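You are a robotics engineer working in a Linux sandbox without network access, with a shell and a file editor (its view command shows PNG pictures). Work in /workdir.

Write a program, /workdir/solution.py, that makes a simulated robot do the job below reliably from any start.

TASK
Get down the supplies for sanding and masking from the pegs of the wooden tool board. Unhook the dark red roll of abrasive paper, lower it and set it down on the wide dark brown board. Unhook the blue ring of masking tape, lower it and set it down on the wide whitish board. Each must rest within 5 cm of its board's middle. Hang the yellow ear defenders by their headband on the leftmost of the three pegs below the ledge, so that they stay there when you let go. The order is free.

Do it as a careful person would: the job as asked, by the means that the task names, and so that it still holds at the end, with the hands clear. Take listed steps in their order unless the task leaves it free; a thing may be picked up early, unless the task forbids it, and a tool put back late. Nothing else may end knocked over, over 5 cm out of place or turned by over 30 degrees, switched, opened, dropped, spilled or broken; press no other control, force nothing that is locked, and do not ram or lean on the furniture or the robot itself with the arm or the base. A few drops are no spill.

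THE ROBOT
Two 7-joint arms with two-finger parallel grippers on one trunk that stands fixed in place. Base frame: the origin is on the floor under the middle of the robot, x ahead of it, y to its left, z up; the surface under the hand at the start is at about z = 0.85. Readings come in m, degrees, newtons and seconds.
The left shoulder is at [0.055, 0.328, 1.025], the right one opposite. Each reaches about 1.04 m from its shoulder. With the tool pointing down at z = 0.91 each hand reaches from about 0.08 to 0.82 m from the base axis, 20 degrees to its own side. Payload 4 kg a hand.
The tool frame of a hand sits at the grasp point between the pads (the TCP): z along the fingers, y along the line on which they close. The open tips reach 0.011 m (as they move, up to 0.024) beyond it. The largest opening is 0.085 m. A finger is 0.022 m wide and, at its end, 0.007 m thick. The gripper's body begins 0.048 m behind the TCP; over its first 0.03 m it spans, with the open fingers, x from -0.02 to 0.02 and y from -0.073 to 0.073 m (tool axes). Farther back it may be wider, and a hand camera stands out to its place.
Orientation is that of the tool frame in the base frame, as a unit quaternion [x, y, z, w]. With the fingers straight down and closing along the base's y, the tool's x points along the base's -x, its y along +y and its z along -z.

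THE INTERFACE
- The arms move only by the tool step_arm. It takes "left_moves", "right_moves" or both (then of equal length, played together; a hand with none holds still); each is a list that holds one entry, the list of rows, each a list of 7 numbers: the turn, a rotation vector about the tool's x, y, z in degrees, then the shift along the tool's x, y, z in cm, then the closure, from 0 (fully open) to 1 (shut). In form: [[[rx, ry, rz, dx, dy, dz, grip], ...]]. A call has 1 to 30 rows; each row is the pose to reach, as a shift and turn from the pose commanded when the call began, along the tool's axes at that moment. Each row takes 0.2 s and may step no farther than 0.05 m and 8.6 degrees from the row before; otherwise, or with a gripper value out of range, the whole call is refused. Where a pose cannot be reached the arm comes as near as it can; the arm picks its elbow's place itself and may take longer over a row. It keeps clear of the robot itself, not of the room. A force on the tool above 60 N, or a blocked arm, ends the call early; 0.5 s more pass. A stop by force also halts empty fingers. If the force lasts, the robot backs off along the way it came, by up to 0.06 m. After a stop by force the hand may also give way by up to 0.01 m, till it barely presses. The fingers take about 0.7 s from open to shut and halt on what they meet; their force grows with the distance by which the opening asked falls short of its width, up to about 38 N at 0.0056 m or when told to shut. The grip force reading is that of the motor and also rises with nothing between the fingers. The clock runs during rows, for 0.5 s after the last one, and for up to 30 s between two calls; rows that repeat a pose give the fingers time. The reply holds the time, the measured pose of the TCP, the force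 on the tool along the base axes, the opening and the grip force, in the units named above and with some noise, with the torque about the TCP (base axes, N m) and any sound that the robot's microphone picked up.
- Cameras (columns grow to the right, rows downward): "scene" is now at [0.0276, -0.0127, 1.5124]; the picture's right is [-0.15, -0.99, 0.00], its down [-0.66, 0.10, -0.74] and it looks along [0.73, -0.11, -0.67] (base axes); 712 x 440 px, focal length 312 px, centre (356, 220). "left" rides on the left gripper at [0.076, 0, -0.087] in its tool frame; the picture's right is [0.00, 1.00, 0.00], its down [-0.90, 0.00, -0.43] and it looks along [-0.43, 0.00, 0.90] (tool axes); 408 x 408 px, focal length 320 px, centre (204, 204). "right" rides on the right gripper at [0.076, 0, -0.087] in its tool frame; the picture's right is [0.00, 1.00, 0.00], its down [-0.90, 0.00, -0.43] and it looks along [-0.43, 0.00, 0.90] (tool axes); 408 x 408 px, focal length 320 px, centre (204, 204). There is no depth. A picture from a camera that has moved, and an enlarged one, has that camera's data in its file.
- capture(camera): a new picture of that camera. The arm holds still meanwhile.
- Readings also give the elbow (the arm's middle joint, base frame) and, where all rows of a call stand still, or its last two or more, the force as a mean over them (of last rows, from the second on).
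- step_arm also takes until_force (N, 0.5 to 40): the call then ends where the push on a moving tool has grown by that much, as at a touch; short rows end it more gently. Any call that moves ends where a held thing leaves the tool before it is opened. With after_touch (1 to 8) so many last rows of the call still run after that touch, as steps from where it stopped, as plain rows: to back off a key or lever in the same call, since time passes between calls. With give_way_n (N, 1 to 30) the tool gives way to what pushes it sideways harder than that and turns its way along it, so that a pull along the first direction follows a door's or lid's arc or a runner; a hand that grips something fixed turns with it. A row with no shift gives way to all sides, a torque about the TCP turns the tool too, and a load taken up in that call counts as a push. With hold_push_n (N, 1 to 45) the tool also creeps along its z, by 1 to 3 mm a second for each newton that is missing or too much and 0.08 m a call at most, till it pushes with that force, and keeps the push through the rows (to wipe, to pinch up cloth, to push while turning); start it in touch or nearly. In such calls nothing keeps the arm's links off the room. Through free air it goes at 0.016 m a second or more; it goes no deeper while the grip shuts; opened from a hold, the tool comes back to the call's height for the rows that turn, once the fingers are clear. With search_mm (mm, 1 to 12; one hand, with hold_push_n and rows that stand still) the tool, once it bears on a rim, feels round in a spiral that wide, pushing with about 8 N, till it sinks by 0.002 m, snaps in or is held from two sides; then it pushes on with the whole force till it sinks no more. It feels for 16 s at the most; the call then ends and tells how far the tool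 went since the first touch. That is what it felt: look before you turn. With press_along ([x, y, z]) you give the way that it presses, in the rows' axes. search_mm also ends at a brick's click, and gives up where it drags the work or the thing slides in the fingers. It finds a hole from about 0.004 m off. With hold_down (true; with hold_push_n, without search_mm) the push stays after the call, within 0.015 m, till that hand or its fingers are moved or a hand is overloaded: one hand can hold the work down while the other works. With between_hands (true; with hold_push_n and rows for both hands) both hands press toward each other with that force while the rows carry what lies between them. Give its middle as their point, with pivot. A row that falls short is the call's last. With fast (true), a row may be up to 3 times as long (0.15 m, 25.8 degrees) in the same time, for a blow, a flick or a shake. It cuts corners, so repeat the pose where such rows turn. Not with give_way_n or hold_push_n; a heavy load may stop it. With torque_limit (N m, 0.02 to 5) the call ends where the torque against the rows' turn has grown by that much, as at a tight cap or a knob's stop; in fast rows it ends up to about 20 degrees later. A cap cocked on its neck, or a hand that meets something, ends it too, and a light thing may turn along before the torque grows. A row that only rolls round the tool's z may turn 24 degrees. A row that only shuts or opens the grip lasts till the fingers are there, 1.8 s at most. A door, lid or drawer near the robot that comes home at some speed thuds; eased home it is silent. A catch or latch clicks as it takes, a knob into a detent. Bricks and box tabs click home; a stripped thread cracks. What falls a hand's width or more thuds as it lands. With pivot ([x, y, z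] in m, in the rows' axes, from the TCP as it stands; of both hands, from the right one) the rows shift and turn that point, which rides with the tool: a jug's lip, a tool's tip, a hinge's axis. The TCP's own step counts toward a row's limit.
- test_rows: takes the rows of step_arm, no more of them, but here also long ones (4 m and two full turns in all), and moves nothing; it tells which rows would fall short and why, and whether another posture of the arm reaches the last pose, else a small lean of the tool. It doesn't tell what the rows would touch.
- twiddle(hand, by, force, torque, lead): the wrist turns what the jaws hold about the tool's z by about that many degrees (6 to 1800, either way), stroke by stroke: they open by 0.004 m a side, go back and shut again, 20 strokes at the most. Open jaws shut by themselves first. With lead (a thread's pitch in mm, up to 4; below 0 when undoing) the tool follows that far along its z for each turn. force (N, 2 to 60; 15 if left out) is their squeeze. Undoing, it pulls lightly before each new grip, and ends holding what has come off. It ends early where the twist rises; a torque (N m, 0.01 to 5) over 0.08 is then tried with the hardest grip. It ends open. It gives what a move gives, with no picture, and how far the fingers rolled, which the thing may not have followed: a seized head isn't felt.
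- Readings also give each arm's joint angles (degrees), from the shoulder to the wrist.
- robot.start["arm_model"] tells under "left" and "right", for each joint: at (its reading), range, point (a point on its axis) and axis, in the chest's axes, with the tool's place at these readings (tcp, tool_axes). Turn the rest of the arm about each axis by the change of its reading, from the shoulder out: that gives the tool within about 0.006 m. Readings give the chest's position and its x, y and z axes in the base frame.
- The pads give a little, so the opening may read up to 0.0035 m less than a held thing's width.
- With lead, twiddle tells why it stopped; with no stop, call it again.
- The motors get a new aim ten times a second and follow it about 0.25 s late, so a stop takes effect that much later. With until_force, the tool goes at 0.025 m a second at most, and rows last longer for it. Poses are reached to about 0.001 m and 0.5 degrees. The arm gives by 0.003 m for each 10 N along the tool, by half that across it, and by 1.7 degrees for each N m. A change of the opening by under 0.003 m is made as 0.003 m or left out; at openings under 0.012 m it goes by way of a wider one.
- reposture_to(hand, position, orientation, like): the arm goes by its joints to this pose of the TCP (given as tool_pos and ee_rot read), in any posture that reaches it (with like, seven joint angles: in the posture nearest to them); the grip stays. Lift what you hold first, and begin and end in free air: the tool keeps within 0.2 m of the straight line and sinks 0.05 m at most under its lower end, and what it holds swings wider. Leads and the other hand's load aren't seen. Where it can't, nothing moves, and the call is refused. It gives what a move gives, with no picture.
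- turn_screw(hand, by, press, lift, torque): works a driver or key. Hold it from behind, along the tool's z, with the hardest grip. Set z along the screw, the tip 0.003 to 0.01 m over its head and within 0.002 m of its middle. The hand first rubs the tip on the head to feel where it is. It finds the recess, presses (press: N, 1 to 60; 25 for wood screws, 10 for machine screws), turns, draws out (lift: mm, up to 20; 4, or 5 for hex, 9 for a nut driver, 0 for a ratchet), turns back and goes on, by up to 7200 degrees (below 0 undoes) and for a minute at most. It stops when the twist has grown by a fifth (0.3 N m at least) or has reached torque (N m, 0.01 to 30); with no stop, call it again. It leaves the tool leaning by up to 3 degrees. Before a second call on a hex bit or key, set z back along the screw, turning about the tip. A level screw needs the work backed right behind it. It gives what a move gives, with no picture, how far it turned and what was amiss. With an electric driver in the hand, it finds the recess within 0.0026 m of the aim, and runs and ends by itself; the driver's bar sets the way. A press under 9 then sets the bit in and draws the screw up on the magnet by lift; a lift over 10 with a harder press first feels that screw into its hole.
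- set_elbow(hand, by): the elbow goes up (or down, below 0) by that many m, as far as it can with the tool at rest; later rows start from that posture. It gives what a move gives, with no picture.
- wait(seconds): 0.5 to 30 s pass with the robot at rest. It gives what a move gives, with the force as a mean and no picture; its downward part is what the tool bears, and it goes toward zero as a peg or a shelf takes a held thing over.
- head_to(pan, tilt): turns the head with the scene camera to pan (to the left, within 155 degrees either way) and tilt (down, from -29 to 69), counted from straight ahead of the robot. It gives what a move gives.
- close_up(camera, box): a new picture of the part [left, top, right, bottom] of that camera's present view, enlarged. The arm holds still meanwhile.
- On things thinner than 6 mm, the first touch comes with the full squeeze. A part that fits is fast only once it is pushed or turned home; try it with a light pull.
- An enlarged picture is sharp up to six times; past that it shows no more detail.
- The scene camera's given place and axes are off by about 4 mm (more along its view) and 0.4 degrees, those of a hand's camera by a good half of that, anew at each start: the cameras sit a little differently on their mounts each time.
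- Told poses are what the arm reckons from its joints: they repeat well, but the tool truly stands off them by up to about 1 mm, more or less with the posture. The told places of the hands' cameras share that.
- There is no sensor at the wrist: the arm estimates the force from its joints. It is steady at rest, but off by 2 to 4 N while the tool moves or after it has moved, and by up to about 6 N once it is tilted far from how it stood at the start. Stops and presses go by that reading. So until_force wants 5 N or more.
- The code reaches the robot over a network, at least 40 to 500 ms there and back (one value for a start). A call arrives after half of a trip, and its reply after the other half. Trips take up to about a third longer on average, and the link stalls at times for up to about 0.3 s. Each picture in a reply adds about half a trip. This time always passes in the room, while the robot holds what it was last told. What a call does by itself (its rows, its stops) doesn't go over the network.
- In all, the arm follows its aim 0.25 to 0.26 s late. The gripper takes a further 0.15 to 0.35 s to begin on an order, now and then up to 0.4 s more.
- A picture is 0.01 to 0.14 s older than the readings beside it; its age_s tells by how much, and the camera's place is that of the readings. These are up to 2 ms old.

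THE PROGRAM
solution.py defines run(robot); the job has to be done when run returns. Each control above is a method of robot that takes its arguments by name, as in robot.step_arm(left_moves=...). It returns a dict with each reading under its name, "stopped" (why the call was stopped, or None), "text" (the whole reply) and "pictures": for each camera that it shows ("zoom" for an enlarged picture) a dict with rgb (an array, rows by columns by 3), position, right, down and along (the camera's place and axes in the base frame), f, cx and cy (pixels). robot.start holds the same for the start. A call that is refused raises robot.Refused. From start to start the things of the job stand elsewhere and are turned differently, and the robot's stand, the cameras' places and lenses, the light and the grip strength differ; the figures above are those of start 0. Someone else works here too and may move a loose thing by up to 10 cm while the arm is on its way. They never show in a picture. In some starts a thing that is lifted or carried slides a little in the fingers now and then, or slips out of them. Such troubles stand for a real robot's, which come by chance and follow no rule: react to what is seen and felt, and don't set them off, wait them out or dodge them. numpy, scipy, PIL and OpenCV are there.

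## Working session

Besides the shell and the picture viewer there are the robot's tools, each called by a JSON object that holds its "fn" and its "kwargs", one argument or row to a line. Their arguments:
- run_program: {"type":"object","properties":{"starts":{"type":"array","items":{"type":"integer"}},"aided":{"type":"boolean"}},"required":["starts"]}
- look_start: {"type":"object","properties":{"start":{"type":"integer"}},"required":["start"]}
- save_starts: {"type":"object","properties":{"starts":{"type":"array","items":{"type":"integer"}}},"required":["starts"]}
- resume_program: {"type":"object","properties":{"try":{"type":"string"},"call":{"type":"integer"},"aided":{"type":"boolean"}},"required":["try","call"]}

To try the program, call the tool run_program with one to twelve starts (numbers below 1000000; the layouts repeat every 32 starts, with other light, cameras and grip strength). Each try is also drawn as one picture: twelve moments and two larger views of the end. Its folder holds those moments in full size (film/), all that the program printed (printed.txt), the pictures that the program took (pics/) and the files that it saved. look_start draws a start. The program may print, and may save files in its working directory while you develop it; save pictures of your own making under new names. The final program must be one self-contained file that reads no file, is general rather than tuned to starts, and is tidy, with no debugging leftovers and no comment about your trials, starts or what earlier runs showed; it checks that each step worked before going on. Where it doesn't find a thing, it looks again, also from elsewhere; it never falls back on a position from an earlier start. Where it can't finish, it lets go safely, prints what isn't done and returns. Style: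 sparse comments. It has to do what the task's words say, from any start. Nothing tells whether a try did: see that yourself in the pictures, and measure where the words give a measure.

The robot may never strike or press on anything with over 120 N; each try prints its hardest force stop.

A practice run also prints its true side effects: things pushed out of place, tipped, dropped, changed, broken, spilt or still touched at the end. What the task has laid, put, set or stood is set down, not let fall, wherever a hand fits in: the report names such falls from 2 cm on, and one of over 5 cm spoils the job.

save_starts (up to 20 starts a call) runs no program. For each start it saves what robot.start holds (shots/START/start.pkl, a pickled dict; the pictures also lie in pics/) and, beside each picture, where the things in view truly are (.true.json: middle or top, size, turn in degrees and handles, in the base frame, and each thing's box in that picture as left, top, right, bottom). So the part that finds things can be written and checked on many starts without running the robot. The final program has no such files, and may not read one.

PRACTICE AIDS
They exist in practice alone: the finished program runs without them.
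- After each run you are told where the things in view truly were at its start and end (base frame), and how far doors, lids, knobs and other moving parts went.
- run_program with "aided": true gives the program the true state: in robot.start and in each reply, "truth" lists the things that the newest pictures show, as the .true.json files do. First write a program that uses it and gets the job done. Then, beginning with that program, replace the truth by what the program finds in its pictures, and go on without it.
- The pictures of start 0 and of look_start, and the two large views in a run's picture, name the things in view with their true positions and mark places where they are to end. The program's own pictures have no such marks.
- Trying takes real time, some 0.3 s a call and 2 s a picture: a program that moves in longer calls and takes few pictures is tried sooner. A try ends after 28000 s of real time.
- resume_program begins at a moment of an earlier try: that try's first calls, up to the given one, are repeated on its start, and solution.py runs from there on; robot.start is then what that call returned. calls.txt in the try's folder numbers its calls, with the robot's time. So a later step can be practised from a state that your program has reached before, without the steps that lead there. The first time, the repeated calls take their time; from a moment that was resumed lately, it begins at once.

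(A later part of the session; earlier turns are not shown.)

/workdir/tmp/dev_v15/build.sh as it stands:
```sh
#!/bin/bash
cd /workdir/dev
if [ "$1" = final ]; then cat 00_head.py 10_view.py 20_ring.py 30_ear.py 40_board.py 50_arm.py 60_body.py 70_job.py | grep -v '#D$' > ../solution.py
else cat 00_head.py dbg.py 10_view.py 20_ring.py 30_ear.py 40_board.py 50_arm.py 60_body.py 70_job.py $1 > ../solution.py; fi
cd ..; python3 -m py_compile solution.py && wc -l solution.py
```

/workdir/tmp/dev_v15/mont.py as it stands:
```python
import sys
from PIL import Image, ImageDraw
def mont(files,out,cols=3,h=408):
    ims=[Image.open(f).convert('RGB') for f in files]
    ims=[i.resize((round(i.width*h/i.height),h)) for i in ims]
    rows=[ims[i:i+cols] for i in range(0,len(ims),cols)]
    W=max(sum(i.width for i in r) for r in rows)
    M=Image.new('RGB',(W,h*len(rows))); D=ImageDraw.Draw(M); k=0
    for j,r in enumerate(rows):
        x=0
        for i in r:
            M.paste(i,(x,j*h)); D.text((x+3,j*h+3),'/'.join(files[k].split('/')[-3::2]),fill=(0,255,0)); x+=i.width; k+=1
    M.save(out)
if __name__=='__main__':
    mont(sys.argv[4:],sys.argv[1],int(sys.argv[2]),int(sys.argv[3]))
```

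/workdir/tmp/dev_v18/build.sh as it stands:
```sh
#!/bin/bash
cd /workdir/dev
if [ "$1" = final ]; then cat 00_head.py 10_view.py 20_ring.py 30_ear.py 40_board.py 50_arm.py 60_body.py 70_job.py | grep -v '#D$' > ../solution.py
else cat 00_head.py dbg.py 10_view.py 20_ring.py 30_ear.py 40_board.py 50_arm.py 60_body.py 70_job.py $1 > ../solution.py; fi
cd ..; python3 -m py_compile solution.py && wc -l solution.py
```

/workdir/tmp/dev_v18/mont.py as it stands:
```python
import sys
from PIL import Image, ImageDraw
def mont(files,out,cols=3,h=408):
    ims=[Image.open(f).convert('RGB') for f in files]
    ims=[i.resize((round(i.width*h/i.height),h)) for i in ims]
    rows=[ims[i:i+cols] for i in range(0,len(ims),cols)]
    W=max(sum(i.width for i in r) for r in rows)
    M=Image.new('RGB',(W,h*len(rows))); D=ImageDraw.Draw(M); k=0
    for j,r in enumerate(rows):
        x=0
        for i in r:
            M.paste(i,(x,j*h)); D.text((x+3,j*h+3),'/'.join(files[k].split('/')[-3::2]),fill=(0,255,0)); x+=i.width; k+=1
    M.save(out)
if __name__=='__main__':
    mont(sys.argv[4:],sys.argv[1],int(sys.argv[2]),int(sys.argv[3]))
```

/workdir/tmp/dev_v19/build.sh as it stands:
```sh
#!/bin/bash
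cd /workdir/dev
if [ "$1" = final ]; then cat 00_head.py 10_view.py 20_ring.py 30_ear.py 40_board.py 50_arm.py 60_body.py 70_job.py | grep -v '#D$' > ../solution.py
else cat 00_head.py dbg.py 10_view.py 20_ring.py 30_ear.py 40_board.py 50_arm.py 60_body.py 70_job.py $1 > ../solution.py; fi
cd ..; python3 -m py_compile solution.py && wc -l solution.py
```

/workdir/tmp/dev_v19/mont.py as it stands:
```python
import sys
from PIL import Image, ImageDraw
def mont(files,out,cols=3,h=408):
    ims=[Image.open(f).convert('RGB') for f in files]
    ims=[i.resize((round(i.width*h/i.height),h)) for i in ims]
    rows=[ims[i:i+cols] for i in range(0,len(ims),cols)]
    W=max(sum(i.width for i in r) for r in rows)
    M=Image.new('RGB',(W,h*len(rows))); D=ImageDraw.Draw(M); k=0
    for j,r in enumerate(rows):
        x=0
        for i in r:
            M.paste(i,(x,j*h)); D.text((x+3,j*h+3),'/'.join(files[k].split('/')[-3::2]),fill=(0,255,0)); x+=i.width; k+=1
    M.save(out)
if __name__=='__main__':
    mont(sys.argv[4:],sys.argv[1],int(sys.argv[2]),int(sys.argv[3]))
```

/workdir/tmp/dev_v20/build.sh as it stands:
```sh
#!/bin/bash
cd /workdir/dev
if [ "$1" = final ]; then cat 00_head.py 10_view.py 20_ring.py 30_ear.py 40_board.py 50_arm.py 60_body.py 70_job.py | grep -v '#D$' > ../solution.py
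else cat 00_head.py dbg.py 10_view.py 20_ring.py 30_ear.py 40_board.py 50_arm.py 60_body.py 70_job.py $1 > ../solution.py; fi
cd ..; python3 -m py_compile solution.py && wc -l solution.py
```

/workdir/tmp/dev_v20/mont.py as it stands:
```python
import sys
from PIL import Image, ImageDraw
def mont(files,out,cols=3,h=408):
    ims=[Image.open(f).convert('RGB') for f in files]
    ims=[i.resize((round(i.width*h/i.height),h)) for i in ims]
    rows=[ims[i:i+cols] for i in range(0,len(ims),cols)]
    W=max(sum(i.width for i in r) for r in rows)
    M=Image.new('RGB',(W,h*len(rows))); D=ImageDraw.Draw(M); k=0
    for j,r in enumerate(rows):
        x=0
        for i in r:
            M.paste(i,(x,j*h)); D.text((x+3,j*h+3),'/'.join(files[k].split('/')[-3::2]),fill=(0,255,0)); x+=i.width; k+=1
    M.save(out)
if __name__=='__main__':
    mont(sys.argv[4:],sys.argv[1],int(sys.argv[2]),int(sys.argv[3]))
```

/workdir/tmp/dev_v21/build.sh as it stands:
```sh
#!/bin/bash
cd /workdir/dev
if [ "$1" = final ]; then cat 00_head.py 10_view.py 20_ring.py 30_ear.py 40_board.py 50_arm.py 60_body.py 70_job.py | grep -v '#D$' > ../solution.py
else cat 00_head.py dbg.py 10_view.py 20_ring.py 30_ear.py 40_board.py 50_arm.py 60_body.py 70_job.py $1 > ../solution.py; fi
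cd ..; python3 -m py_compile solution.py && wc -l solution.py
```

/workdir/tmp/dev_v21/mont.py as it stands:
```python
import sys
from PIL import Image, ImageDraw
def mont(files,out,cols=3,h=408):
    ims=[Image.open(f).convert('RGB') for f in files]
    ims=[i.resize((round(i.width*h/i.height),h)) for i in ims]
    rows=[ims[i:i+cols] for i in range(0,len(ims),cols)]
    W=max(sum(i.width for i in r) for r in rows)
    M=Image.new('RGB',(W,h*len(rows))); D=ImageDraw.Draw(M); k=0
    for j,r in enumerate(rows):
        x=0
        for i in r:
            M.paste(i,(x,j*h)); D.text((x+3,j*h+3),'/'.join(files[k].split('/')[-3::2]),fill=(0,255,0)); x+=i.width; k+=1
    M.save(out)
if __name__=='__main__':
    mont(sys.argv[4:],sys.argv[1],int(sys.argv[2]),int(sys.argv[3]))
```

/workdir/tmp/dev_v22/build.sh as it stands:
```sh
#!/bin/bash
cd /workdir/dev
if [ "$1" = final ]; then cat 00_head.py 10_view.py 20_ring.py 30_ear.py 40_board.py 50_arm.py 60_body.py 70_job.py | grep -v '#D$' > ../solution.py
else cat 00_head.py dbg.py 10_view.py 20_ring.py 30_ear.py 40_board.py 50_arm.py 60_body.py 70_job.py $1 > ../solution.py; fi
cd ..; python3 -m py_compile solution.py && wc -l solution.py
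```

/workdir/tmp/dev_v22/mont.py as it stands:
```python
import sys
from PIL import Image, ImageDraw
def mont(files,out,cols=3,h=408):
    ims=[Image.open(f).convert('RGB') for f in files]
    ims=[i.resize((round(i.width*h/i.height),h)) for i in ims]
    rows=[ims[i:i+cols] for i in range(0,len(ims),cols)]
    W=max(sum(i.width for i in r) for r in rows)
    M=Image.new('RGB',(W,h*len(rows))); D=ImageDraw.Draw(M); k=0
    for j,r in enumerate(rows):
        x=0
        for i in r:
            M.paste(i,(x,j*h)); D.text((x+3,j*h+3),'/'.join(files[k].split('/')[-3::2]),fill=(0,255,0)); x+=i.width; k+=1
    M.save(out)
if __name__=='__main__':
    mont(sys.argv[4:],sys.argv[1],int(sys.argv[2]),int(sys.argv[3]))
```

{"fn": "run_program", "kwargs": {
  "starts": [57,62,54,61],
  "aided": false
}}

```text
start 57: the program ran to its end; ended at 200 s after 124 calls; force stops 0; side effects: none; picture: runs/037_start57/film.png
truly, at the start (base frame, m): abrasive roll middle [0.92, -0.25, 1.207], turned -78.0 degrees; walnut board middle [0.469, -0.477, 0.861], turned 175.0 degrees; masking tape middle [0.922, 0.0, 1.194], turned -103.0 degrees; ash board middle [0.55, -0.17, 0.86], turned -96.0 degrees; ear defenders middle [0.319, -0.238, 0.891], turned -105.0 degrees; left peg top [0.96, 0.0, 1.229], turned -90.0 degrees; walnut offcut middle [0.33, 0.32, 0.862], turned -90.0 degrees; walnut block middle [0.43, 0.38, 0.867], turned -96.0 degrees; drill guard middle [0.602, 0.502, 1.189], turned to 0.0 degrees (shut 0.0, open 100.0); ash offcut middle [0.265, 0.29, 0.862], turned -60.0 degrees; drill chuck middle [0.65, 0.5, 1.192], turned to 0.0 degrees (shut 0.0, open 360.0); ash block middle [0.45, 0.52, 0.867], turned -82.0 degrees; left dowel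 middle [0.57, 0.2, 0.898], slid to 0.0 (shut 0.0, open 0.014); drill quill middle [0.65, 0.5, 1.284], slid to -0.0 (shut 0.0, open 0.06); dowelled rail middle [0.57, 0.13, 0.87], turned -90.0 degrees; drill feed lever middle [0.674, 0.422, 1.376], turned to -0.0 degrees (shut 0.0, open 100.0)
truly, at the end (base frame, m): abrasive roll middle [0.92, -0.25, 1.207], turned -78.0 degrees; walnut board middle [0.469, -0.477, 0.861], turned 175.0 degrees; masking tape middle [0.922, 0.0, 1.194], turned -103.0 degrees; ash board middle [0.55, -0.17, 0.86], turned -96.0 degrees; ear defenders middle [0.319, -0.238, 0.891], turned -105.0 degrees; left peg top [0.96, 0.0, 1.229], turned -90.0 degrees; drill guard middle [0.602, 0.502, 1.189], turned to 0.0 degrees (shut 0.0, open 100.0); middle bench drawer middle [0.429, -0.375, 0.695], slid to 0.0 (shut 0.0, open 0.36); felt polishing block middle [0.7, -0.32, 0.871], turned -57.0 degrees; walnut offcut middle [0.33, 0.32, 0.862], turned -90.0 degrees; ash offcut middle [0.265, 0.29, 0.862], turned -60.0 degrees; sanding block middle [0.68, -0.15, 0.865], turned -73.0 degrees; walnut block middle [0.43, 0.38, 0.867], turned -96.0 degrees; ash block middle [0.45, 0.52, 0.867], turned -82.0 degrees; drill chuck middle [0.65, 0.5, 1.192], turned to 0.0 degrees (shut 0.0, open 360.0); oil dish middle [0.72, -0.47, 0.873], turned -90.0 degrees
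truly, parts that move: drill guard turns from 0 (shut) to 100 (open) degrees: 0 at the start, 0 to 0 on the way, 0 at the end; drill chuck turns from 0 (shut) to 360 (open) degrees: 0 at the start, 0 to 0 on the way, 0 at the end; left dowel slides from 0 (shut) to 14 (open) mm: 0 at the start, 0 to 0 on the way, 0 at the end; drill quill slides from 0 (shut) to 60 (open) mm: -0 at the start, -0 to -0 on the way, -0 at the end; drill feed lever turns from 0 (shut) to 100 (open) degrees: -0 at the start, -0 to -0 on the way, -0 at the end; middle bench drawer slides from 0 (shut) to 360 (open) mm: 0 at the start, 0 to 0 on the way, 0 at the end; right dowel slides from 0 (shut) to 14 (open) mm: 0 at the start, 0 to 0 on the way, 0 at the end

start 62: the program ran to its end; ended at 302 s after 143 calls; force stops 0; side effects: none; picture: runs/037_start62/film.png
truly, at the start (base frame, m): abrasive roll middle [0.92, -0.35, 1.207], turned -78.0 degrees; walnut board middle [0.406, -0.481, 0.861], turned -89.0 degrees; masking tape middle [0.922, -0.1, 1.194], turned -103.0 degrees; ash board middle [0.55, -0.27, 0.86], turned -96.0 degrees; ear defenders middle [0.311, -0.016, 0.891], turned -10.0 degrees; left peg top [0.96, -0.1, 1.229], turned -90.0 degrees; walnut block middle [0.43, 0.28, 0.867], turned -96.0 degrees; ash block middle [0.45, 0.42, 0.867], turned -82.0 degrees; walnut offcut middle [0.33, 0.22, 0.862], turned -90.0 degrees; ash offcut middle [0.265, 0.19, 0.862], turned -60.0 degrees; left dowel middle [0.57, 0.1, 0.898], slid to 0.0 (shut 0.0, open 0.014); sanding block middle [0.68, -0.25, 0.865], turned -73.0 degrees; right dowel middle [0.57, -0.04, 0.898], slid to 0.0 (shut 0.0, open 0.014); felt polishing block middle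 [0.7, -0.42, 0.871], turned -57.0 degrees; dowelled rail middle [0.57, 0.03, 0.87], turned -90.0 degrees
truly, at the end (base frame, m): abrasive roll middle [0.92, -0.35, 1.207], turned -78.0 degrees; walnut board middle [0.406, -0.481, 0.861], turned -89.0 degrees; masking tape middle [0.922, -0.1, 1.194], turned -103.0 degrees; ear defenders middle [0.328, 0.065, 0.891], turned -13.0 degrees; left peg top [0.96, -0.1, 1.229], turned -90.0 degrees; ash offcut middle [0.265, 0.19, 0.862], turned -60.0 degrees; walnut offcut middle [0.33, 0.22, 0.862], turned -90.0 degrees; walnut block middle [0.43, 0.28, 0.867], turned -96.0 degrees; left dowel middle [0.57, 0.1, 0.898], slid to 0.0 (shut 0.0, open 0.014); dowelled rail middle [0.57, 0.03, 0.87], turned -90.0 degrees; ash block middle [0.45, 0.42, 0.867], turned -82.0 degrees; left bench drawer middle [0.429, 0.115, 0.695], slid to 0.0 (shut 0.0, open 0.36)
truly, parts that move: left dowel slides from 0 (shut) to 14 (open) mm: 0 at the start, 0 to 0 on the way, 0 at the end; right dowel slides from 0 (shut) to 14 (open) mm: 0 at the start, 0 to 0 on the way, 0 at the end; left bench drawer slides from 0 (shut) to 360 (open) mm: 0 at the start, 0 to 0 on the way, 0 at the end

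start 54: the program ran to its end; ended at 278 s after 155 calls; force stops 0; side effects: none; picture: runs/037_start54/film.png
truly, at the start (base frame, m): abrasive roll middle [0.92, -0.25, 1.207], turned -78.0 degrees; walnut board middle [0.405, -0.463, 0.861], turned 167.0 degrees; masking tape middle [0.922, 0.0, 1.194], turned -103.0 degrees; ash board middle [0.475, -0.226, 0.86], turned -1.0 degrees; ear defenders middle [0.343, 0.039, 0.891], turned 144.0 degrees; left peg top [0.96, 0.0, 1.229], turned -90.0 degrees; walnut offcut middle [0.33, 0.32, 0.862], turned -90.0 degrees; walnut block middle [0.43, 0.38, 0.867], turned -96.0 degrees; ash offcut middle [0.265, 0.29, 0.862], turned -60.0 degrees; ash block middle [0.45, 0.52, 0.867], turned -82.0 degrees; left dowel middle [0.57, 0.2, 0.898], slid to 0.0 (shut 0.0, open 0.014); dowelled rail middle [0.57, 0.13, 0.87], turned -90.0 degrees; right dowel middle [0.57, 0.06, 0.898], slid to 0.0 (shut 0.0, open 0.014); felt polishing block middle [0.7, -0.32, 0.871], turned -57.0 degrees; middle bench drawer middle [0.429, -0.375, 0.695], slid to 0.0 (shut 0.0, open 0.36); sanding block middle [0.68, -0.15, 0.865], turned -73.0 degrees
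truly, at the end (base frame, m): abrasive roll middle [0.92, -0.25, 1.207], turned -78.0 degrees; walnut board middle [0.405, -0.463, 0.861], turned 167.0 degrees; masking tape middle [0.922, 0.0, 1.194], turned -103.0 degrees; ash board middle [0.475, -0.226, 0.86], turned -1.0 degrees; ear defenders middle [0.354, 0.127, 0.891], turned 147.0 degrees; left peg top [0.96, 0.0, 1.229], turned -90.0 degrees; dowelled rail middle [0.57, 0.13, 0.87], turned -90.0 degrees; ash offcut middle [0.265, 0.29, 0.862], turned -60.0 degrees; left dowel middle [0.57, 0.2, 0.898], slid to 0.0 (shut 0.0, open 0.014); walnut offcut middle [0.33, 0.32, 0.862], turned -90.0 degrees; left bench drawer middle [0.429, 0.215, 0.695], slid to 0.0 (shut 0.0, open 0.36); walnut block middle [0.43, 0.38, 0.867], turned -96.0 degrees; wooden mallet middle [0.7, 0.11, 0.88], turned -87.0 degrees; sanding block middle [0.68, -0.15, 0.865], turned -73.0 degrees
truly, parts that move: left dowel slides from 0 (shut) to 14 (open) mm: 0 at the start, 0 to 0 on the way, 0 at the end; right dowel slides from 0 (shut) to 14 (open) mm: 0 at the start, 0 to 0 on the way, 0 at the end; middle bench drawer slides from 0 (shut) to 360 (open) mm: 0 at the start, 0 to 0 on the way, 0 at the end; left bench drawer slides from 0 (shut) to 360 (open) mm: 0 at the start, 0 to 0 on the way, 0 at the end

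start 61: the program ran to its end; ended at 335 s after 152 calls; force stops 0; side effects: none; picture: runs/037_start61/film.png
truly, at the start (base frame, m): abrasive roll middle [0.92, -0.25, 1.207], turned -78.0 degrees; walnut board middle [0.426, -0.417, 0.861], turned 6.0 degrees; masking tape middle [0.922, 0.0, 1.194], turned -103.0 degrees; ash board middle [0.498, -0.206, 0.86], turned -92.0 degrees; ear defenders middle [0.352, 0.118, 0.891], turned 70.0 degrees; left peg top [0.96, 0.0, 1.229], turned -90.0 degrees; walnut offcut middle [0.33, 0.32, 0.862], turned -90.0 degrees; walnut block middle [0.43, 0.38, 0.867], turned -96.0 degrees; drill guard middle [0.602, 0.502, 1.189], turned to 0.0 degrees (shut 0.0, open 100.0); ash offcut middle [0.265, 0.29, 0.862], turned -60.0 degrees; drill chuck middle [0.65, 0.5, 1.192], turned to 0.0 degrees (shut 0.0, open 360.0); ash block middle [0.45, 0.52, 0.867], turned -82.0 degrees; left dowel middle [0.57, 0.2, 0.898], slid to 0.0 (shut 0.0, open 0.014); drill quill middle [0.65, 0.5, 1.284], slid to -0.0 (shut 0.0, open 0.06); dowelled rail middle [0.57, 0.13, 0.87], turned -90.0 degrees; drill feed lever middle [0.674, 0.422, 1.376], turned to -0.0 degrees (shut 0.0, open 100.0)
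truly, at the end (base frame, m): abrasive roll middle [0.92, -0.25, 1.207], turned -78.0 degrees; walnut board middle [0.426, -0.417, 0.861], turned 6.0 degrees; masking tape middle [0.922, 0.0, 1.194], turned -103.0 degrees; ash board middle [0.498, -0.206, 0.86], turned -92.0 degrees; ear defenders middle [0.306, 0.061, 0.891], turned 66.0 degrees; left peg top [0.96, 0.0, 1.229], turned -90.0 degrees; ash offcut middle [0.265, 0.29, 0.862], turned -60.0 degrees; walnut offcut middle [0.33, 0.32, 0.862], turned -90.0 degrees; drill guard middle [0.602, 0.502, 1.189], turned to 0.0 degrees (shut 0.0, open 100.0); walnut block middle [0.43, 0.38, 0.867], turned -96.0 degrees; ash block middle [0.45, 0.52, 0.867], turned -82.0 degrees; drill chuck middle [0.65, 0.5, 1.192], turned to 0.0 degrees (shut 0.0, open 360.0); dowelled rail middle [0.57, 0.13, 0.87], turned -90.0 degrees; drill quill middle [0.65, 0.5, 1.284], slid to -0.0 (shut 0.0, open 0.06); left dowel middle [0.57, 0.2, 0.898], slid to 0.0 (shut 0.0, open 0.014); left bench drawer middle [0.429, 0.215, 0.695], slid to 0.0 (shut 0.0, open 0.36)
truly, parts that move: drill guard turns from 0 (shut) to 100 (open) degrees: 0 at the start, 0 to 0 on the way, 0 at the end; drill chuck turns from 0 (shut) to 360 (open) degrees: 0 at the start, 0 to 0 on the way, 0 at the end; left dowel slides from 0 (shut) to 14 (open) mm: 0 at the start, 0 to 0 on the way, 0 at the end; drill quill slides from 0 (shut) to 60 (open) mm: -0 at the start, -0 to -0 on the way, -0 at the end; drill feed lever turns from 0 (shut) to 100 (open) degrees: -0 at the start, -0 to -0 on the way, -0 at the end; middle bench drawer slides from 0 (shut) to 360 (open) mm: 0 at the start, 0 to 0 on the way, 0 at the end; right dowel slides from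 0 (shut) to 14 (open) mm: 0 at the start, 0 to 0 on the way, 0 at the end; left bench drawer slides from 0 (shut) to 360 (open) mm: 0 at the start, 0 to 0 on the way, 0 at the end
```

```bash
cd /workdir && grep -H TRIAL runs/037_*/log.txt | sed 's/runs.037_//; s/.log.txt//; s/np.float64//g; s/[()]//g'
```

```text
start54:TRIAL 0 0.055 [0.009, 'P', 0.005, None, 0.088, 'P', 0.096, 0.096, 0.096] ok
start54:TRIAL 1 0.069 [0.045, 0.011, 'P', 0.008, 0.004, 0.003] ok
start54:TRIAL 2 0.057 [0.012, 'P', 0.006, 0.004, 0.004] ok
start54:TRIAL 3 0.076 [None, 0.01, 'P', 0.01, 0.009, 0.009] ok
start54:TRIAL 4 0.085 [0.007, 'P', 0.008, 0.008, 0.008] ok
start54:TRIAL 5 0.057 [0.01, 0.01, 'P', 0.008, 0.008, 0.007] ok
start54:TRIAL 6 0.044 [0.009, 'P', 0.009, 0.008, 0.008] ok
start54:TRIAL 7 0.081 [None, 0.01, 'P', 0.01, 0.009, 0.008] ok
start57:TRIAL 0 0.086 [None] it is no longer where it was
start57:TRIAL 1 0.094 [None, 0.002, 'P', 0.004, 0.004, 0.004] ok
start57:TRIAL 2 0.097 [0.003, 'P', 0.004, 0.004, 0.004] ok
start57:TRIAL 3 0.097 [None, None] it is no longer where it was
start57:TRIAL 4 0.06 [0.005, 'P', 0.005, 0.005, 0.005] ok
start57:TRIAL 5 0.073 [None, 0.005, 'P', 0.005, 0.005, 0.005] ok
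start57:TRIAL 6 0.075 [0.005, 'P', 0.005, 0.005, 0.005] ok
start57:TRIAL 7 0.046 [0.005, 0.005, 'P', 0.004, 0.005, 0.004] ok
start61:TRIAL 0 0.058 [0.006, 'P', 0.005, None, 0.069, 'P', 0.066, 0.065, 0.065] ok
start61:TRIAL 1 0.089 [0.006, 0.005, 'P', 0.007, 0.009, 0.01] ok
start61:TRIAL 2 0.043 [0.011, 'P', 0.008, 0.003, 0.004] ok
start61:TRIAL 3 0.075 [0.011, 0.011, 'P', 0.011, 0.011, 0.011] ok
start61:TRIAL 4 0.061 [0.009, 'P', 0.01, 0.01, 0.01] ok
start61:TRIAL 5 0.086 [None, 0.012, 'P', 0.011, 0.011, 0.011] ok
start61:TRIAL 6 0.051 [0.004, 'P', 0.009, 0.01, 0.01] ok
start61:TRIAL 7 0.079 [0.011, 0.012, 'P', 0.009, 0.008, 0.006] ok
start62:TRIAL 0 0.052 [0.004, 'P', 0.005, 0.082, 0.083, 'P', 0.082, 0.082, 0.082] ok
start62:TRIAL 1 0.05 [None, 0.005, 'P', 0.005, 0.005, 0.005] ok
start62:TRIAL 2 0.065 [None] it is no longer where it was
start62:TRIAL 3 0.075 [None, 0.004, 'P', 0.005, 0.005, 0.005] ok
start62:TRIAL 4 0.052 [0.004, 'P', 0.004, 0.004, 0.005] ok
start62:TRIAL 5 0.071 [None, 0.006, 'P', 0.004, 0.004, 0.004] ok
start62:TRIAL 6 0.075 [0.004, 'P', 0.004, 0.004, 0.004] ok
start62:TRIAL 7 0.054 [None, 0.004, 'P', 0.004, 0.004, 0.005] ok
```

```bash
cd /workdir && dev/build.sh exp4.py
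```

```text
1471 solution.py
```

{"fn": "run_program", "kwargs": {
  "starts": [52,55,58,63],
  "aided": false
}}

```text
start 52: the program ran to its end; ended at 343 s after 158 calls; force stops 0; side effects: scrap was pushed out of place; picture: runs/038_start52/film.png
truly, at the start (base frame, m): abrasive roll middle [0.92, -0.15, 1.207], turned -78.0 degrees; walnut board middle [0.529, -0.339, 0.861], turned 58.0 degrees; masking tape middle [0.922, 0.1, 1.194], turned -103.0 degrees; ash board middle [0.466, -0.045, 0.86], turned -42.0 degrees; ear defenders middle [0.417, 0.194, 0.891], turned -73.0 degrees; left peg top [0.96, 0.1, 1.229], turned -90.0 degrees; walnut offcut middle [0.33, 0.42, 0.862], turned -90.0 degrees; ash offcut middle [0.265, 0.39, 0.862], turned -60.0 degrees; walnut block middle [0.43, 0.48, 0.867], turned -96.0 degrees; left dowel middle [0.57, 0.3, 0.898], slid to 0.0 (shut 0.0, open 0.014); dowelled rail middle [0.57, 0.23, 0.87], turned -90.0 degrees; right dowel middle [0.57, 0.16, 0.898], slid to 0.0 (shut 0.0, open 0.014); ash block middle [0.45, 0.62, 0.867], turned -82.0 degrees; oak rail middle [0.52, -0.6, 0.865], turned -97.0 degrees; felt polishing block middle [0.7, -0.22, 0.871], turned -57.0 degrees; oil dish middle [0.72, -0.37, 0.873], turned -90.0 degrees
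truly, at the end (base frame, m): abrasive roll middle [0.53, -0.338, 0.89], turned -135.0 degrees; walnut board middle [0.529, -0.339, 0.861], turned 58.0 degrees; masking tape middle [0.464, -0.046, 0.882], turned -28.0 degrees; ash board middle [0.466, -0.045, 0.86], turned -42.0 degrees; ear defenders middle [0.952, 0.1, 1.143], turned 91.0 degrees; left peg top [0.96, 0.1, 1.229], turned -90.0 degrees; walnut offcut middle [0.291, 0.477, 0.862], turned -107.0 degrees; ash offcut middle [0.265, 0.39, 0.862], turned -59.0 degrees; walnut block middle [0.432, 0.485, 0.867], turned -96.0 degrees; ash block middle [0.45, 0.62, 0.867], turned -82.0 degrees; oak rail middle [0.52, -0.6, 0.865], turned -97.0 degrees; left dowel middle [0.578, 0.299, 0.898], slid to -0.0 (shut 0.0, open 0.014)
truly, parts that move: left dowel slides from 0 (shut) to 14 (open) mm: 0 at the start, 0 to 0 on the way, -0 at the end; right dowel slides from 0 (shut) to 14 (open) mm: 0 at the start, 0 to 0 on the way, -0 at the end; middle bench drawer slides from 0 (shut) to 360 (open) mm: 0 at the start, 0 to 0 on the way, 0 at the end
ear defenders onto the leftmost peg: it slipped out of the fingers
ear defenders onto the leftmost peg: it slipped out of the fingers
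All done.

start 55: the program ran to its end; ended at 211 s after 105 calls; force stops 0; side effects: none; picture: runs/038_start55/film.png
truly, at the start (base frame, m): abrasive roll middle [0.97, -0.1, 1.207], turned -78.0 degrees; walnut board middle [0.474, -0.342, 0.861], turned 16.0 degrees; masking tape middle [0.972, 0.15, 1.194], turned -103.0 degrees; ash board middle [0.6, -0.02, 0.86], turned -96.0 degrees; ear defenders middle [0.422, -0.099, 0.891], turned -1.0 degrees; left peg top [1.01, 0.15, 1.229], turned -90.0 degrees; ash offcut middle [0.315, 0.44, 0.862], turned -60.0 degrees; walnut offcut middle [0.38, 0.47, 0.862], turned -90.0 degrees; left dowel middle [0.62, 0.35, 0.898], slid to 0.0 (shut 0.0, open 0.014); walnut block middle [0.48, 0.53, 0.867], turned -96.0 degrees; right dowel middle [0.62, 0.21, 0.898], slid to 0.0 (shut 0.0, open 0.014); dowelled rail middle [0.62, 0.28, 0.87], turned -90.0 degrees; oak rail middle [0.57, -0.55, 0.865], turned -97.0 degrees; ash block middle [0.5, 0.67, 0.867], turned -82.0 degrees; glue brush middle [0.67, -0.53, 0.857], turned -90.0 degrees
truly, at the end (base frame, m): abrasive roll middle [0.476, -0.343, 0.89], turned -174.0 degrees; walnut board middle [0.474, -0.342, 0.861], turned 16.0 degrees; masking tape middle [0.6, -0.02, 0.882], turned -91.0 degrees; ash board middle [0.6, -0.02, 0.86], turned -96.0 degrees; ear defenders middle [0.991, 0.148, 1.144], turned -88.0 degrees; left peg top [1.01, 0.15, 1.229], turned -90.0 degrees; ash offcut middle [0.315, 0.44, 0.862], turned -60.0 degrees; walnut offcut middle [0.38, 0.47, 0.862], turned -90.0 degrees; walnut block middle [0.48, 0.53, 0.867], turned -96.0 degrees; oak rail middle [0.57, -0.55, 0.865], turned -97.0 degrees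; ash block middle [0.5, 0.67, 0.867], turned -82.0 degrees
truly, parts that move: left dowel slides from 0 (shut) to 14 (open) mm: 0 at the start, 0 to 0 on the way, 0 at the end; right dowel slides from 0 (shut) to 14 (open) mm: 0 at the start, 0 to 0 on the way, 0 at the end; middle bench drawer slides from 0 (shut) to 360 (open) mm: 0 at the start, 0 to 0 on the way, 0 at the end
All done.

start 58: the program ran to its end; ended at 406 s after 189 calls; force stops 0; side effects: none; picture: runs/038_start58/film.png
truly, at the start (base frame, m): abrasive roll middle [0.92, 0.05, 1.207], turned -78.0 degrees; walnut board middle [0.47, -0.114, 0.861], turned -5.0 degrees; masking tape middle [0.922, 0.3, 1.194], turned -103.0 degrees; ash board middle [0.414, 0.045, 0.86], turned 9.0 degrees; ear defenders middle [0.387, 0.248, 0.891], turned -118.0 degrees; left peg top [0.96, 0.3, 1.229], turned -90.0 degrees; right dowel middle [0.57, 0.36, 0.898], slid to 0.0 (shut 0.0, open 0.014); oak rail middle [0.52, -0.4, 0.865], turned -97.0 degrees; dowelled rail middle [0.57, 0.43, 0.87], turned -90.0 degrees; left dowel middle [0.57, 0.5, 0.898], slid to 0.0 (shut 0.0, open 0.014); glue brush middle [0.62, -0.38, 0.857], turned -90.0 degrees; ash offcut middle [0.265, 0.59, 0.862], turned -60.0 degrees; walnut offcut middle [0.33, 0.62, 0.862], turned -90.0 degrees; wood shaving middle [0.49, -0.6, 0.852], turned -128.0 degrees; wooden mallet middle [0.7, 0.41, 0.88], turned -87.0 degrees; glue pot middle [0.7, -0.34, 0.873], turned -90.0 degrees
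truly, at the end (base frame, m): abrasive roll middle [0.473, -0.115, 0.89], turned -16.0 degrees; walnut board middle [0.47, -0.114, 0.861], turned -5.0 degrees; masking tape middle [0.413, 0.043, 0.882], turned -165.0 degrees; ash board middle [0.414, 0.045, 0.86], turned 9.0 degrees; ear defenders middle [0.943, 0.302, 1.142], turned -91.0 degrees; left peg top [0.96, 0.3, 1.229], turned -90.0 degrees; ash offcut middle [0.265, 0.59, 0.862], turned -60.0 degrees; walnut offcut middle [0.33, 0.62, 0.862], turned -90.0 degrees; oak rail middle [0.52, -0.4, 0.865], turned -97.0 degrees; left dowel middle [0.57, 0.5, 0.898], slid to 0.0 (shut 0.0, open 0.014); right dowel middle [0.571, 0.36, 0.898], slid to 0.0 (shut 0.0, open 0.014); walnut block middle [0.43, 0.68, 0.867], turned -96.0 degrees; wood shaving middle [0.49, -0.6, 0.852], turned -128.0 degrees; dowelled rail middle [0.57, 0.43, 0.87], turned -90.0 degrees
truly, parts that move: right dowel slides from 0 (shut) to 14 (open) mm: 0 at the start, 0 to 0 on the way, 0 at the end; left dowel slides from 0 (shut) to 14 (open) mm: 0 at the start, 0 to 0 on the way, 0 at the end
ear defenders onto the leftmost peg: it slipped out of the fingers
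ear defenders onto the leftmost peg: it slipped out of the fingers
ear defenders onto the leftmost peg: the right arm finds no clear way
All done.

start 63: the program ran to its end; ended at 206 s after 104 calls; force stops 0; side effects: none; picture: runs/038_start63/film.png
truly, at the start (base frame, m): abrasive roll middle [0.92, -0.25, 1.207], turned -78.0 degrees; walnut board middle [0.489, -0.443, 0.861], turned -100.0 degrees; masking tape middle [0.922, 0.0, 1.194], turned -103.0 degrees; ash board middle [0.55, -0.17, 0.86], turned -96.0 degrees; ear defenders middle [0.358, -0.07, 0.891], turned -115.0 degrees; left peg top [0.96, 0.0, 1.229], turned -90.0 degrees; walnut offcut middle [0.33, 0.32, 0.862], turned -90.0 degrees; walnut block middle [0.43, 0.38, 0.867], turned -96.0 degrees; ash offcut middle [0.265, 0.29, 0.862], turned -60.0 degrees; ash block middle [0.45, 0.52, 0.867], turned -82.0 degrees; left dowel middle [0.57, 0.2, 0.898], slid to 0.0 (shut 0.0, open 0.014); dowelled rail middle [0.57, 0.13, 0.87], turned -90.0 degrees; right dowel middle [0.57, 0.06, 0.898], slid to 0.0 (shut 0.0, open 0.014); felt polishing block middle [0.7, -0.32, 0.871], turned -57.0 degrees; middle bench drawer middle [0.429, -0.375, 0.695], slid to 0.0 (shut 0.0, open 0.36); sanding block middle [0.68, -0.15, 0.865], turned -73.0 degrees
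truly, at the end (base frame, m): abrasive roll middle [0.488, -0.442, 0.89], turned -110.0 degrees; walnut board middle [0.489, -0.443, 0.861], turned -100.0 degrees; masking tape middle [0.549, -0.17, 0.882], turned -90.0 degrees; ash board middle [0.55, -0.17, 0.86], turned -96.0 degrees; ear defenders middle [0.948, 0.0, 1.143], turned -84.0 degrees; left peg top [0.96, 0.0, 1.229], turned -90.0 degrees; walnut offcut middle [0.33, 0.32, 0.862], turned -90.0 degrees; ash offcut middle [0.265, 0.29, 0.862], turned -60.0 degrees; walnut block middle [0.43, 0.38, 0.867], turned -96.0 degrees; ash block middle [0.45, 0.52, 0.867], turned -82.0 degrees
truly, parts that move: left dowel slides from 0 (shut) to 14 (open) mm: 0 at the start, 0 to 0 on the way, 0 at the end; right dowel slides from 0 (shut) to 14 (open) mm: 0 at the start, 0 to 0 on the way, 0 at the end; middle bench drawer slides from 0 (shut) to 360 (open) mm: 0 at the start, 0 to 0 on the way, 0 at the end
All done.
```

```bash
cd /workdir && grep -h INJECT runs/038_*/log.txt; cd runs/038_start52/pics && python3 /workdir/dev/mont.py /workdir/tmp/m52.png 2 400 $(ls *_scene.png | tail -4)
```

```text
INJECT drop at [0.5135 0.239  1.0124]
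INJECT drop at [0.5673 0.3431 1.0081]
INJECT drop at [0.7664 0.06   1.1464]
INJECT drop at [0.5617 0.2264 1.0175]
INJECT drop at [0.7214 0.0927 1.2021]
INJECT drop at [0.7459 0.0429 1.2134]
```

View /workdir/tmp/m52.png

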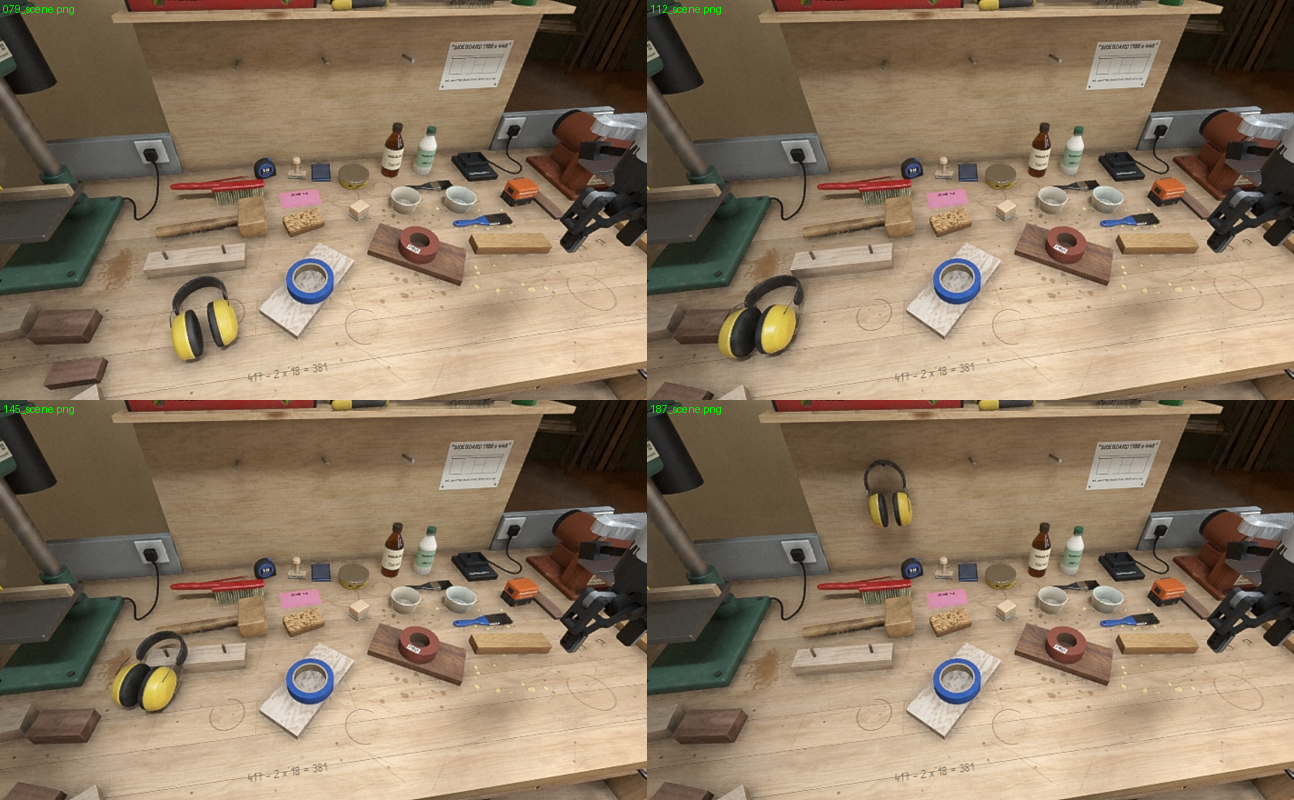

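```bash
cd /workdir && dev/build.sh final && awk 'length>120' solution.py; grep -n "log(\|_LOG\|open(" solution.py; python3 -m pyflakes solution.py 2>/dev/null; diff tmp/final_v22.py solution.py; cp solution.py tmp/final_v23.py; cp -r dev tmp/dev_v23; ls runs | grep -c "start10[0-9][0-9]$"
```

```text
1415 solution.py
94:        r, g, b = np.log(cv2.GaussianBlur(self.rgb.astype(np.float32), (0, 0), 0.8) + 4).transpose(2, 0, 1)
12a13
> BENCH_DEPTH = 0.73  # from its front edge to the tips of the pegs
86c87
<     def __init__(self, picture, cast=(0, 0)):
---
>     def __init__(self, picture, cast=(0, 0), edge=-np.inf):
95a97
>         self.edge = edge
114a117,120
>         """Above 0 on black things, but not on the dark floor that shows past the bench's front edge."""
>         pixels = (np.dstack(np.indices(self.shape)[::-1]) - self.centre) / self.f
>         x, _, z = np.moveaxis(pixels @ self.axes[:2] + self.axes[2], -1, 0)
>         ahead = self.origin[0] + x * (BENCH - self.origin[2]) / np.minimum(z, -1e-3)
116c122
<         return (np.clip(level, -1, 1) * (1 - self.hidden)).astype(np.float32)
---
>         return (np.clip(level, -1, ahead > self.edge) * (1 - self.hidden)).astype(np.float32)
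356a363
> BAND, CUSHION, SHELL = 1, 2, 3
366c373
<     """Convex pieces as (points, label): 1 is black, 2 is yellow."""
---
>     """Convex pieces as (points, label)."""
376c383
<     pieces = [(np.array(section(a) + section(b)), 1) for a, b in zip(steps, steps[1:])]
---
>     pieces = [(np.array(section(a) + section(b)), BAND) for a, b in zip(steps, steps[1:])]
378,379c385,386
<         pieces.append((cup((0.0135, 0.9), (0.018, 0.97), (0.0275, 0.97)) * side, 1))
<         pieces.append((cup((0.0275, 1), (0.035, 1), (0.051, 0.875), (0.059, 0.59)) * side, 2))
---
>         pieces.append((cup((0.0135, 0.9), (0.018, 0.97), (0.0275, 0.97)) * side, CUSHION))
>         pieces.append((cup((0.0275, 1), (0.035, 1), (0.051, 0.875), (0.059, 0.59)) * side, SHELL))
439c446
<     """Square centimetres of their black and of their yellow parts that show that colour, less those that don't."""
---
>     """Square centimetres of band, cushions and shells that show their colour, less those that don't."""
443c450,451
<     agree = [colour[box][image[box] == label].sum() for label, colour in ((1, view.black), (2, view.yellow))]
---
>     agree = [colour[box][image[box] == label].sum()
>              for label, colour in ((BAND, view.black), (CUSHION, view.black), (SHELL, view.yellow))]
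448c456
<     return np.mean([colour_areas(view, pose, near) @ [2, 1] for view in views])
---
>     return np.mean([colour_areas(view, pose, near) @ [2, 2, 1] for view in views])
454c462
<     black, yellow = image == 1, image == 2
---
>     black, yellow = (image == BAND) | (image == CUSHION), image == SHELL
485c493,494
<     fits = [flat] + [fit_loose(views, start, True) for start in (pose, raised)]
---
>     loose = [fit_loose(views, start, True) for start in (pose, raised)]
>     fits = [flat] + [fit for fit in loose if lowest(fit) < BENCH + 0.05]
494,495c503,508
<         areas = colour_areas(view, pose, pose[0])
<         return min(areas @ [2, 1], 5 * areas.min())
---
>         band, cushions, shells = colour_areas(view, pose, pose[0] - pose[1][:, 1] * CUP_DROP)
>         return min(2 * (band + cushions) + shells, 5 * (band + cushions), 5 * shells)
> 
>     def band_shows(pose):
>         pixels = (view.black[draw_defenders(view, *pose) == BAND] > 0).sum()
>         return pixels * (view.depth(pose[0]) / view.f) ** 2 > 3e-4
508a522
>     fits = list(filter(band_shows, fits))  # the cups alone look the same from both ends
917c931
<         view = View(picture, self.casts[camera])
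---
>         view = View(picture, self.casts[camera], -np.inf if self.peg is None else self.peg[0] - BENCH_DEPTH)
0
```

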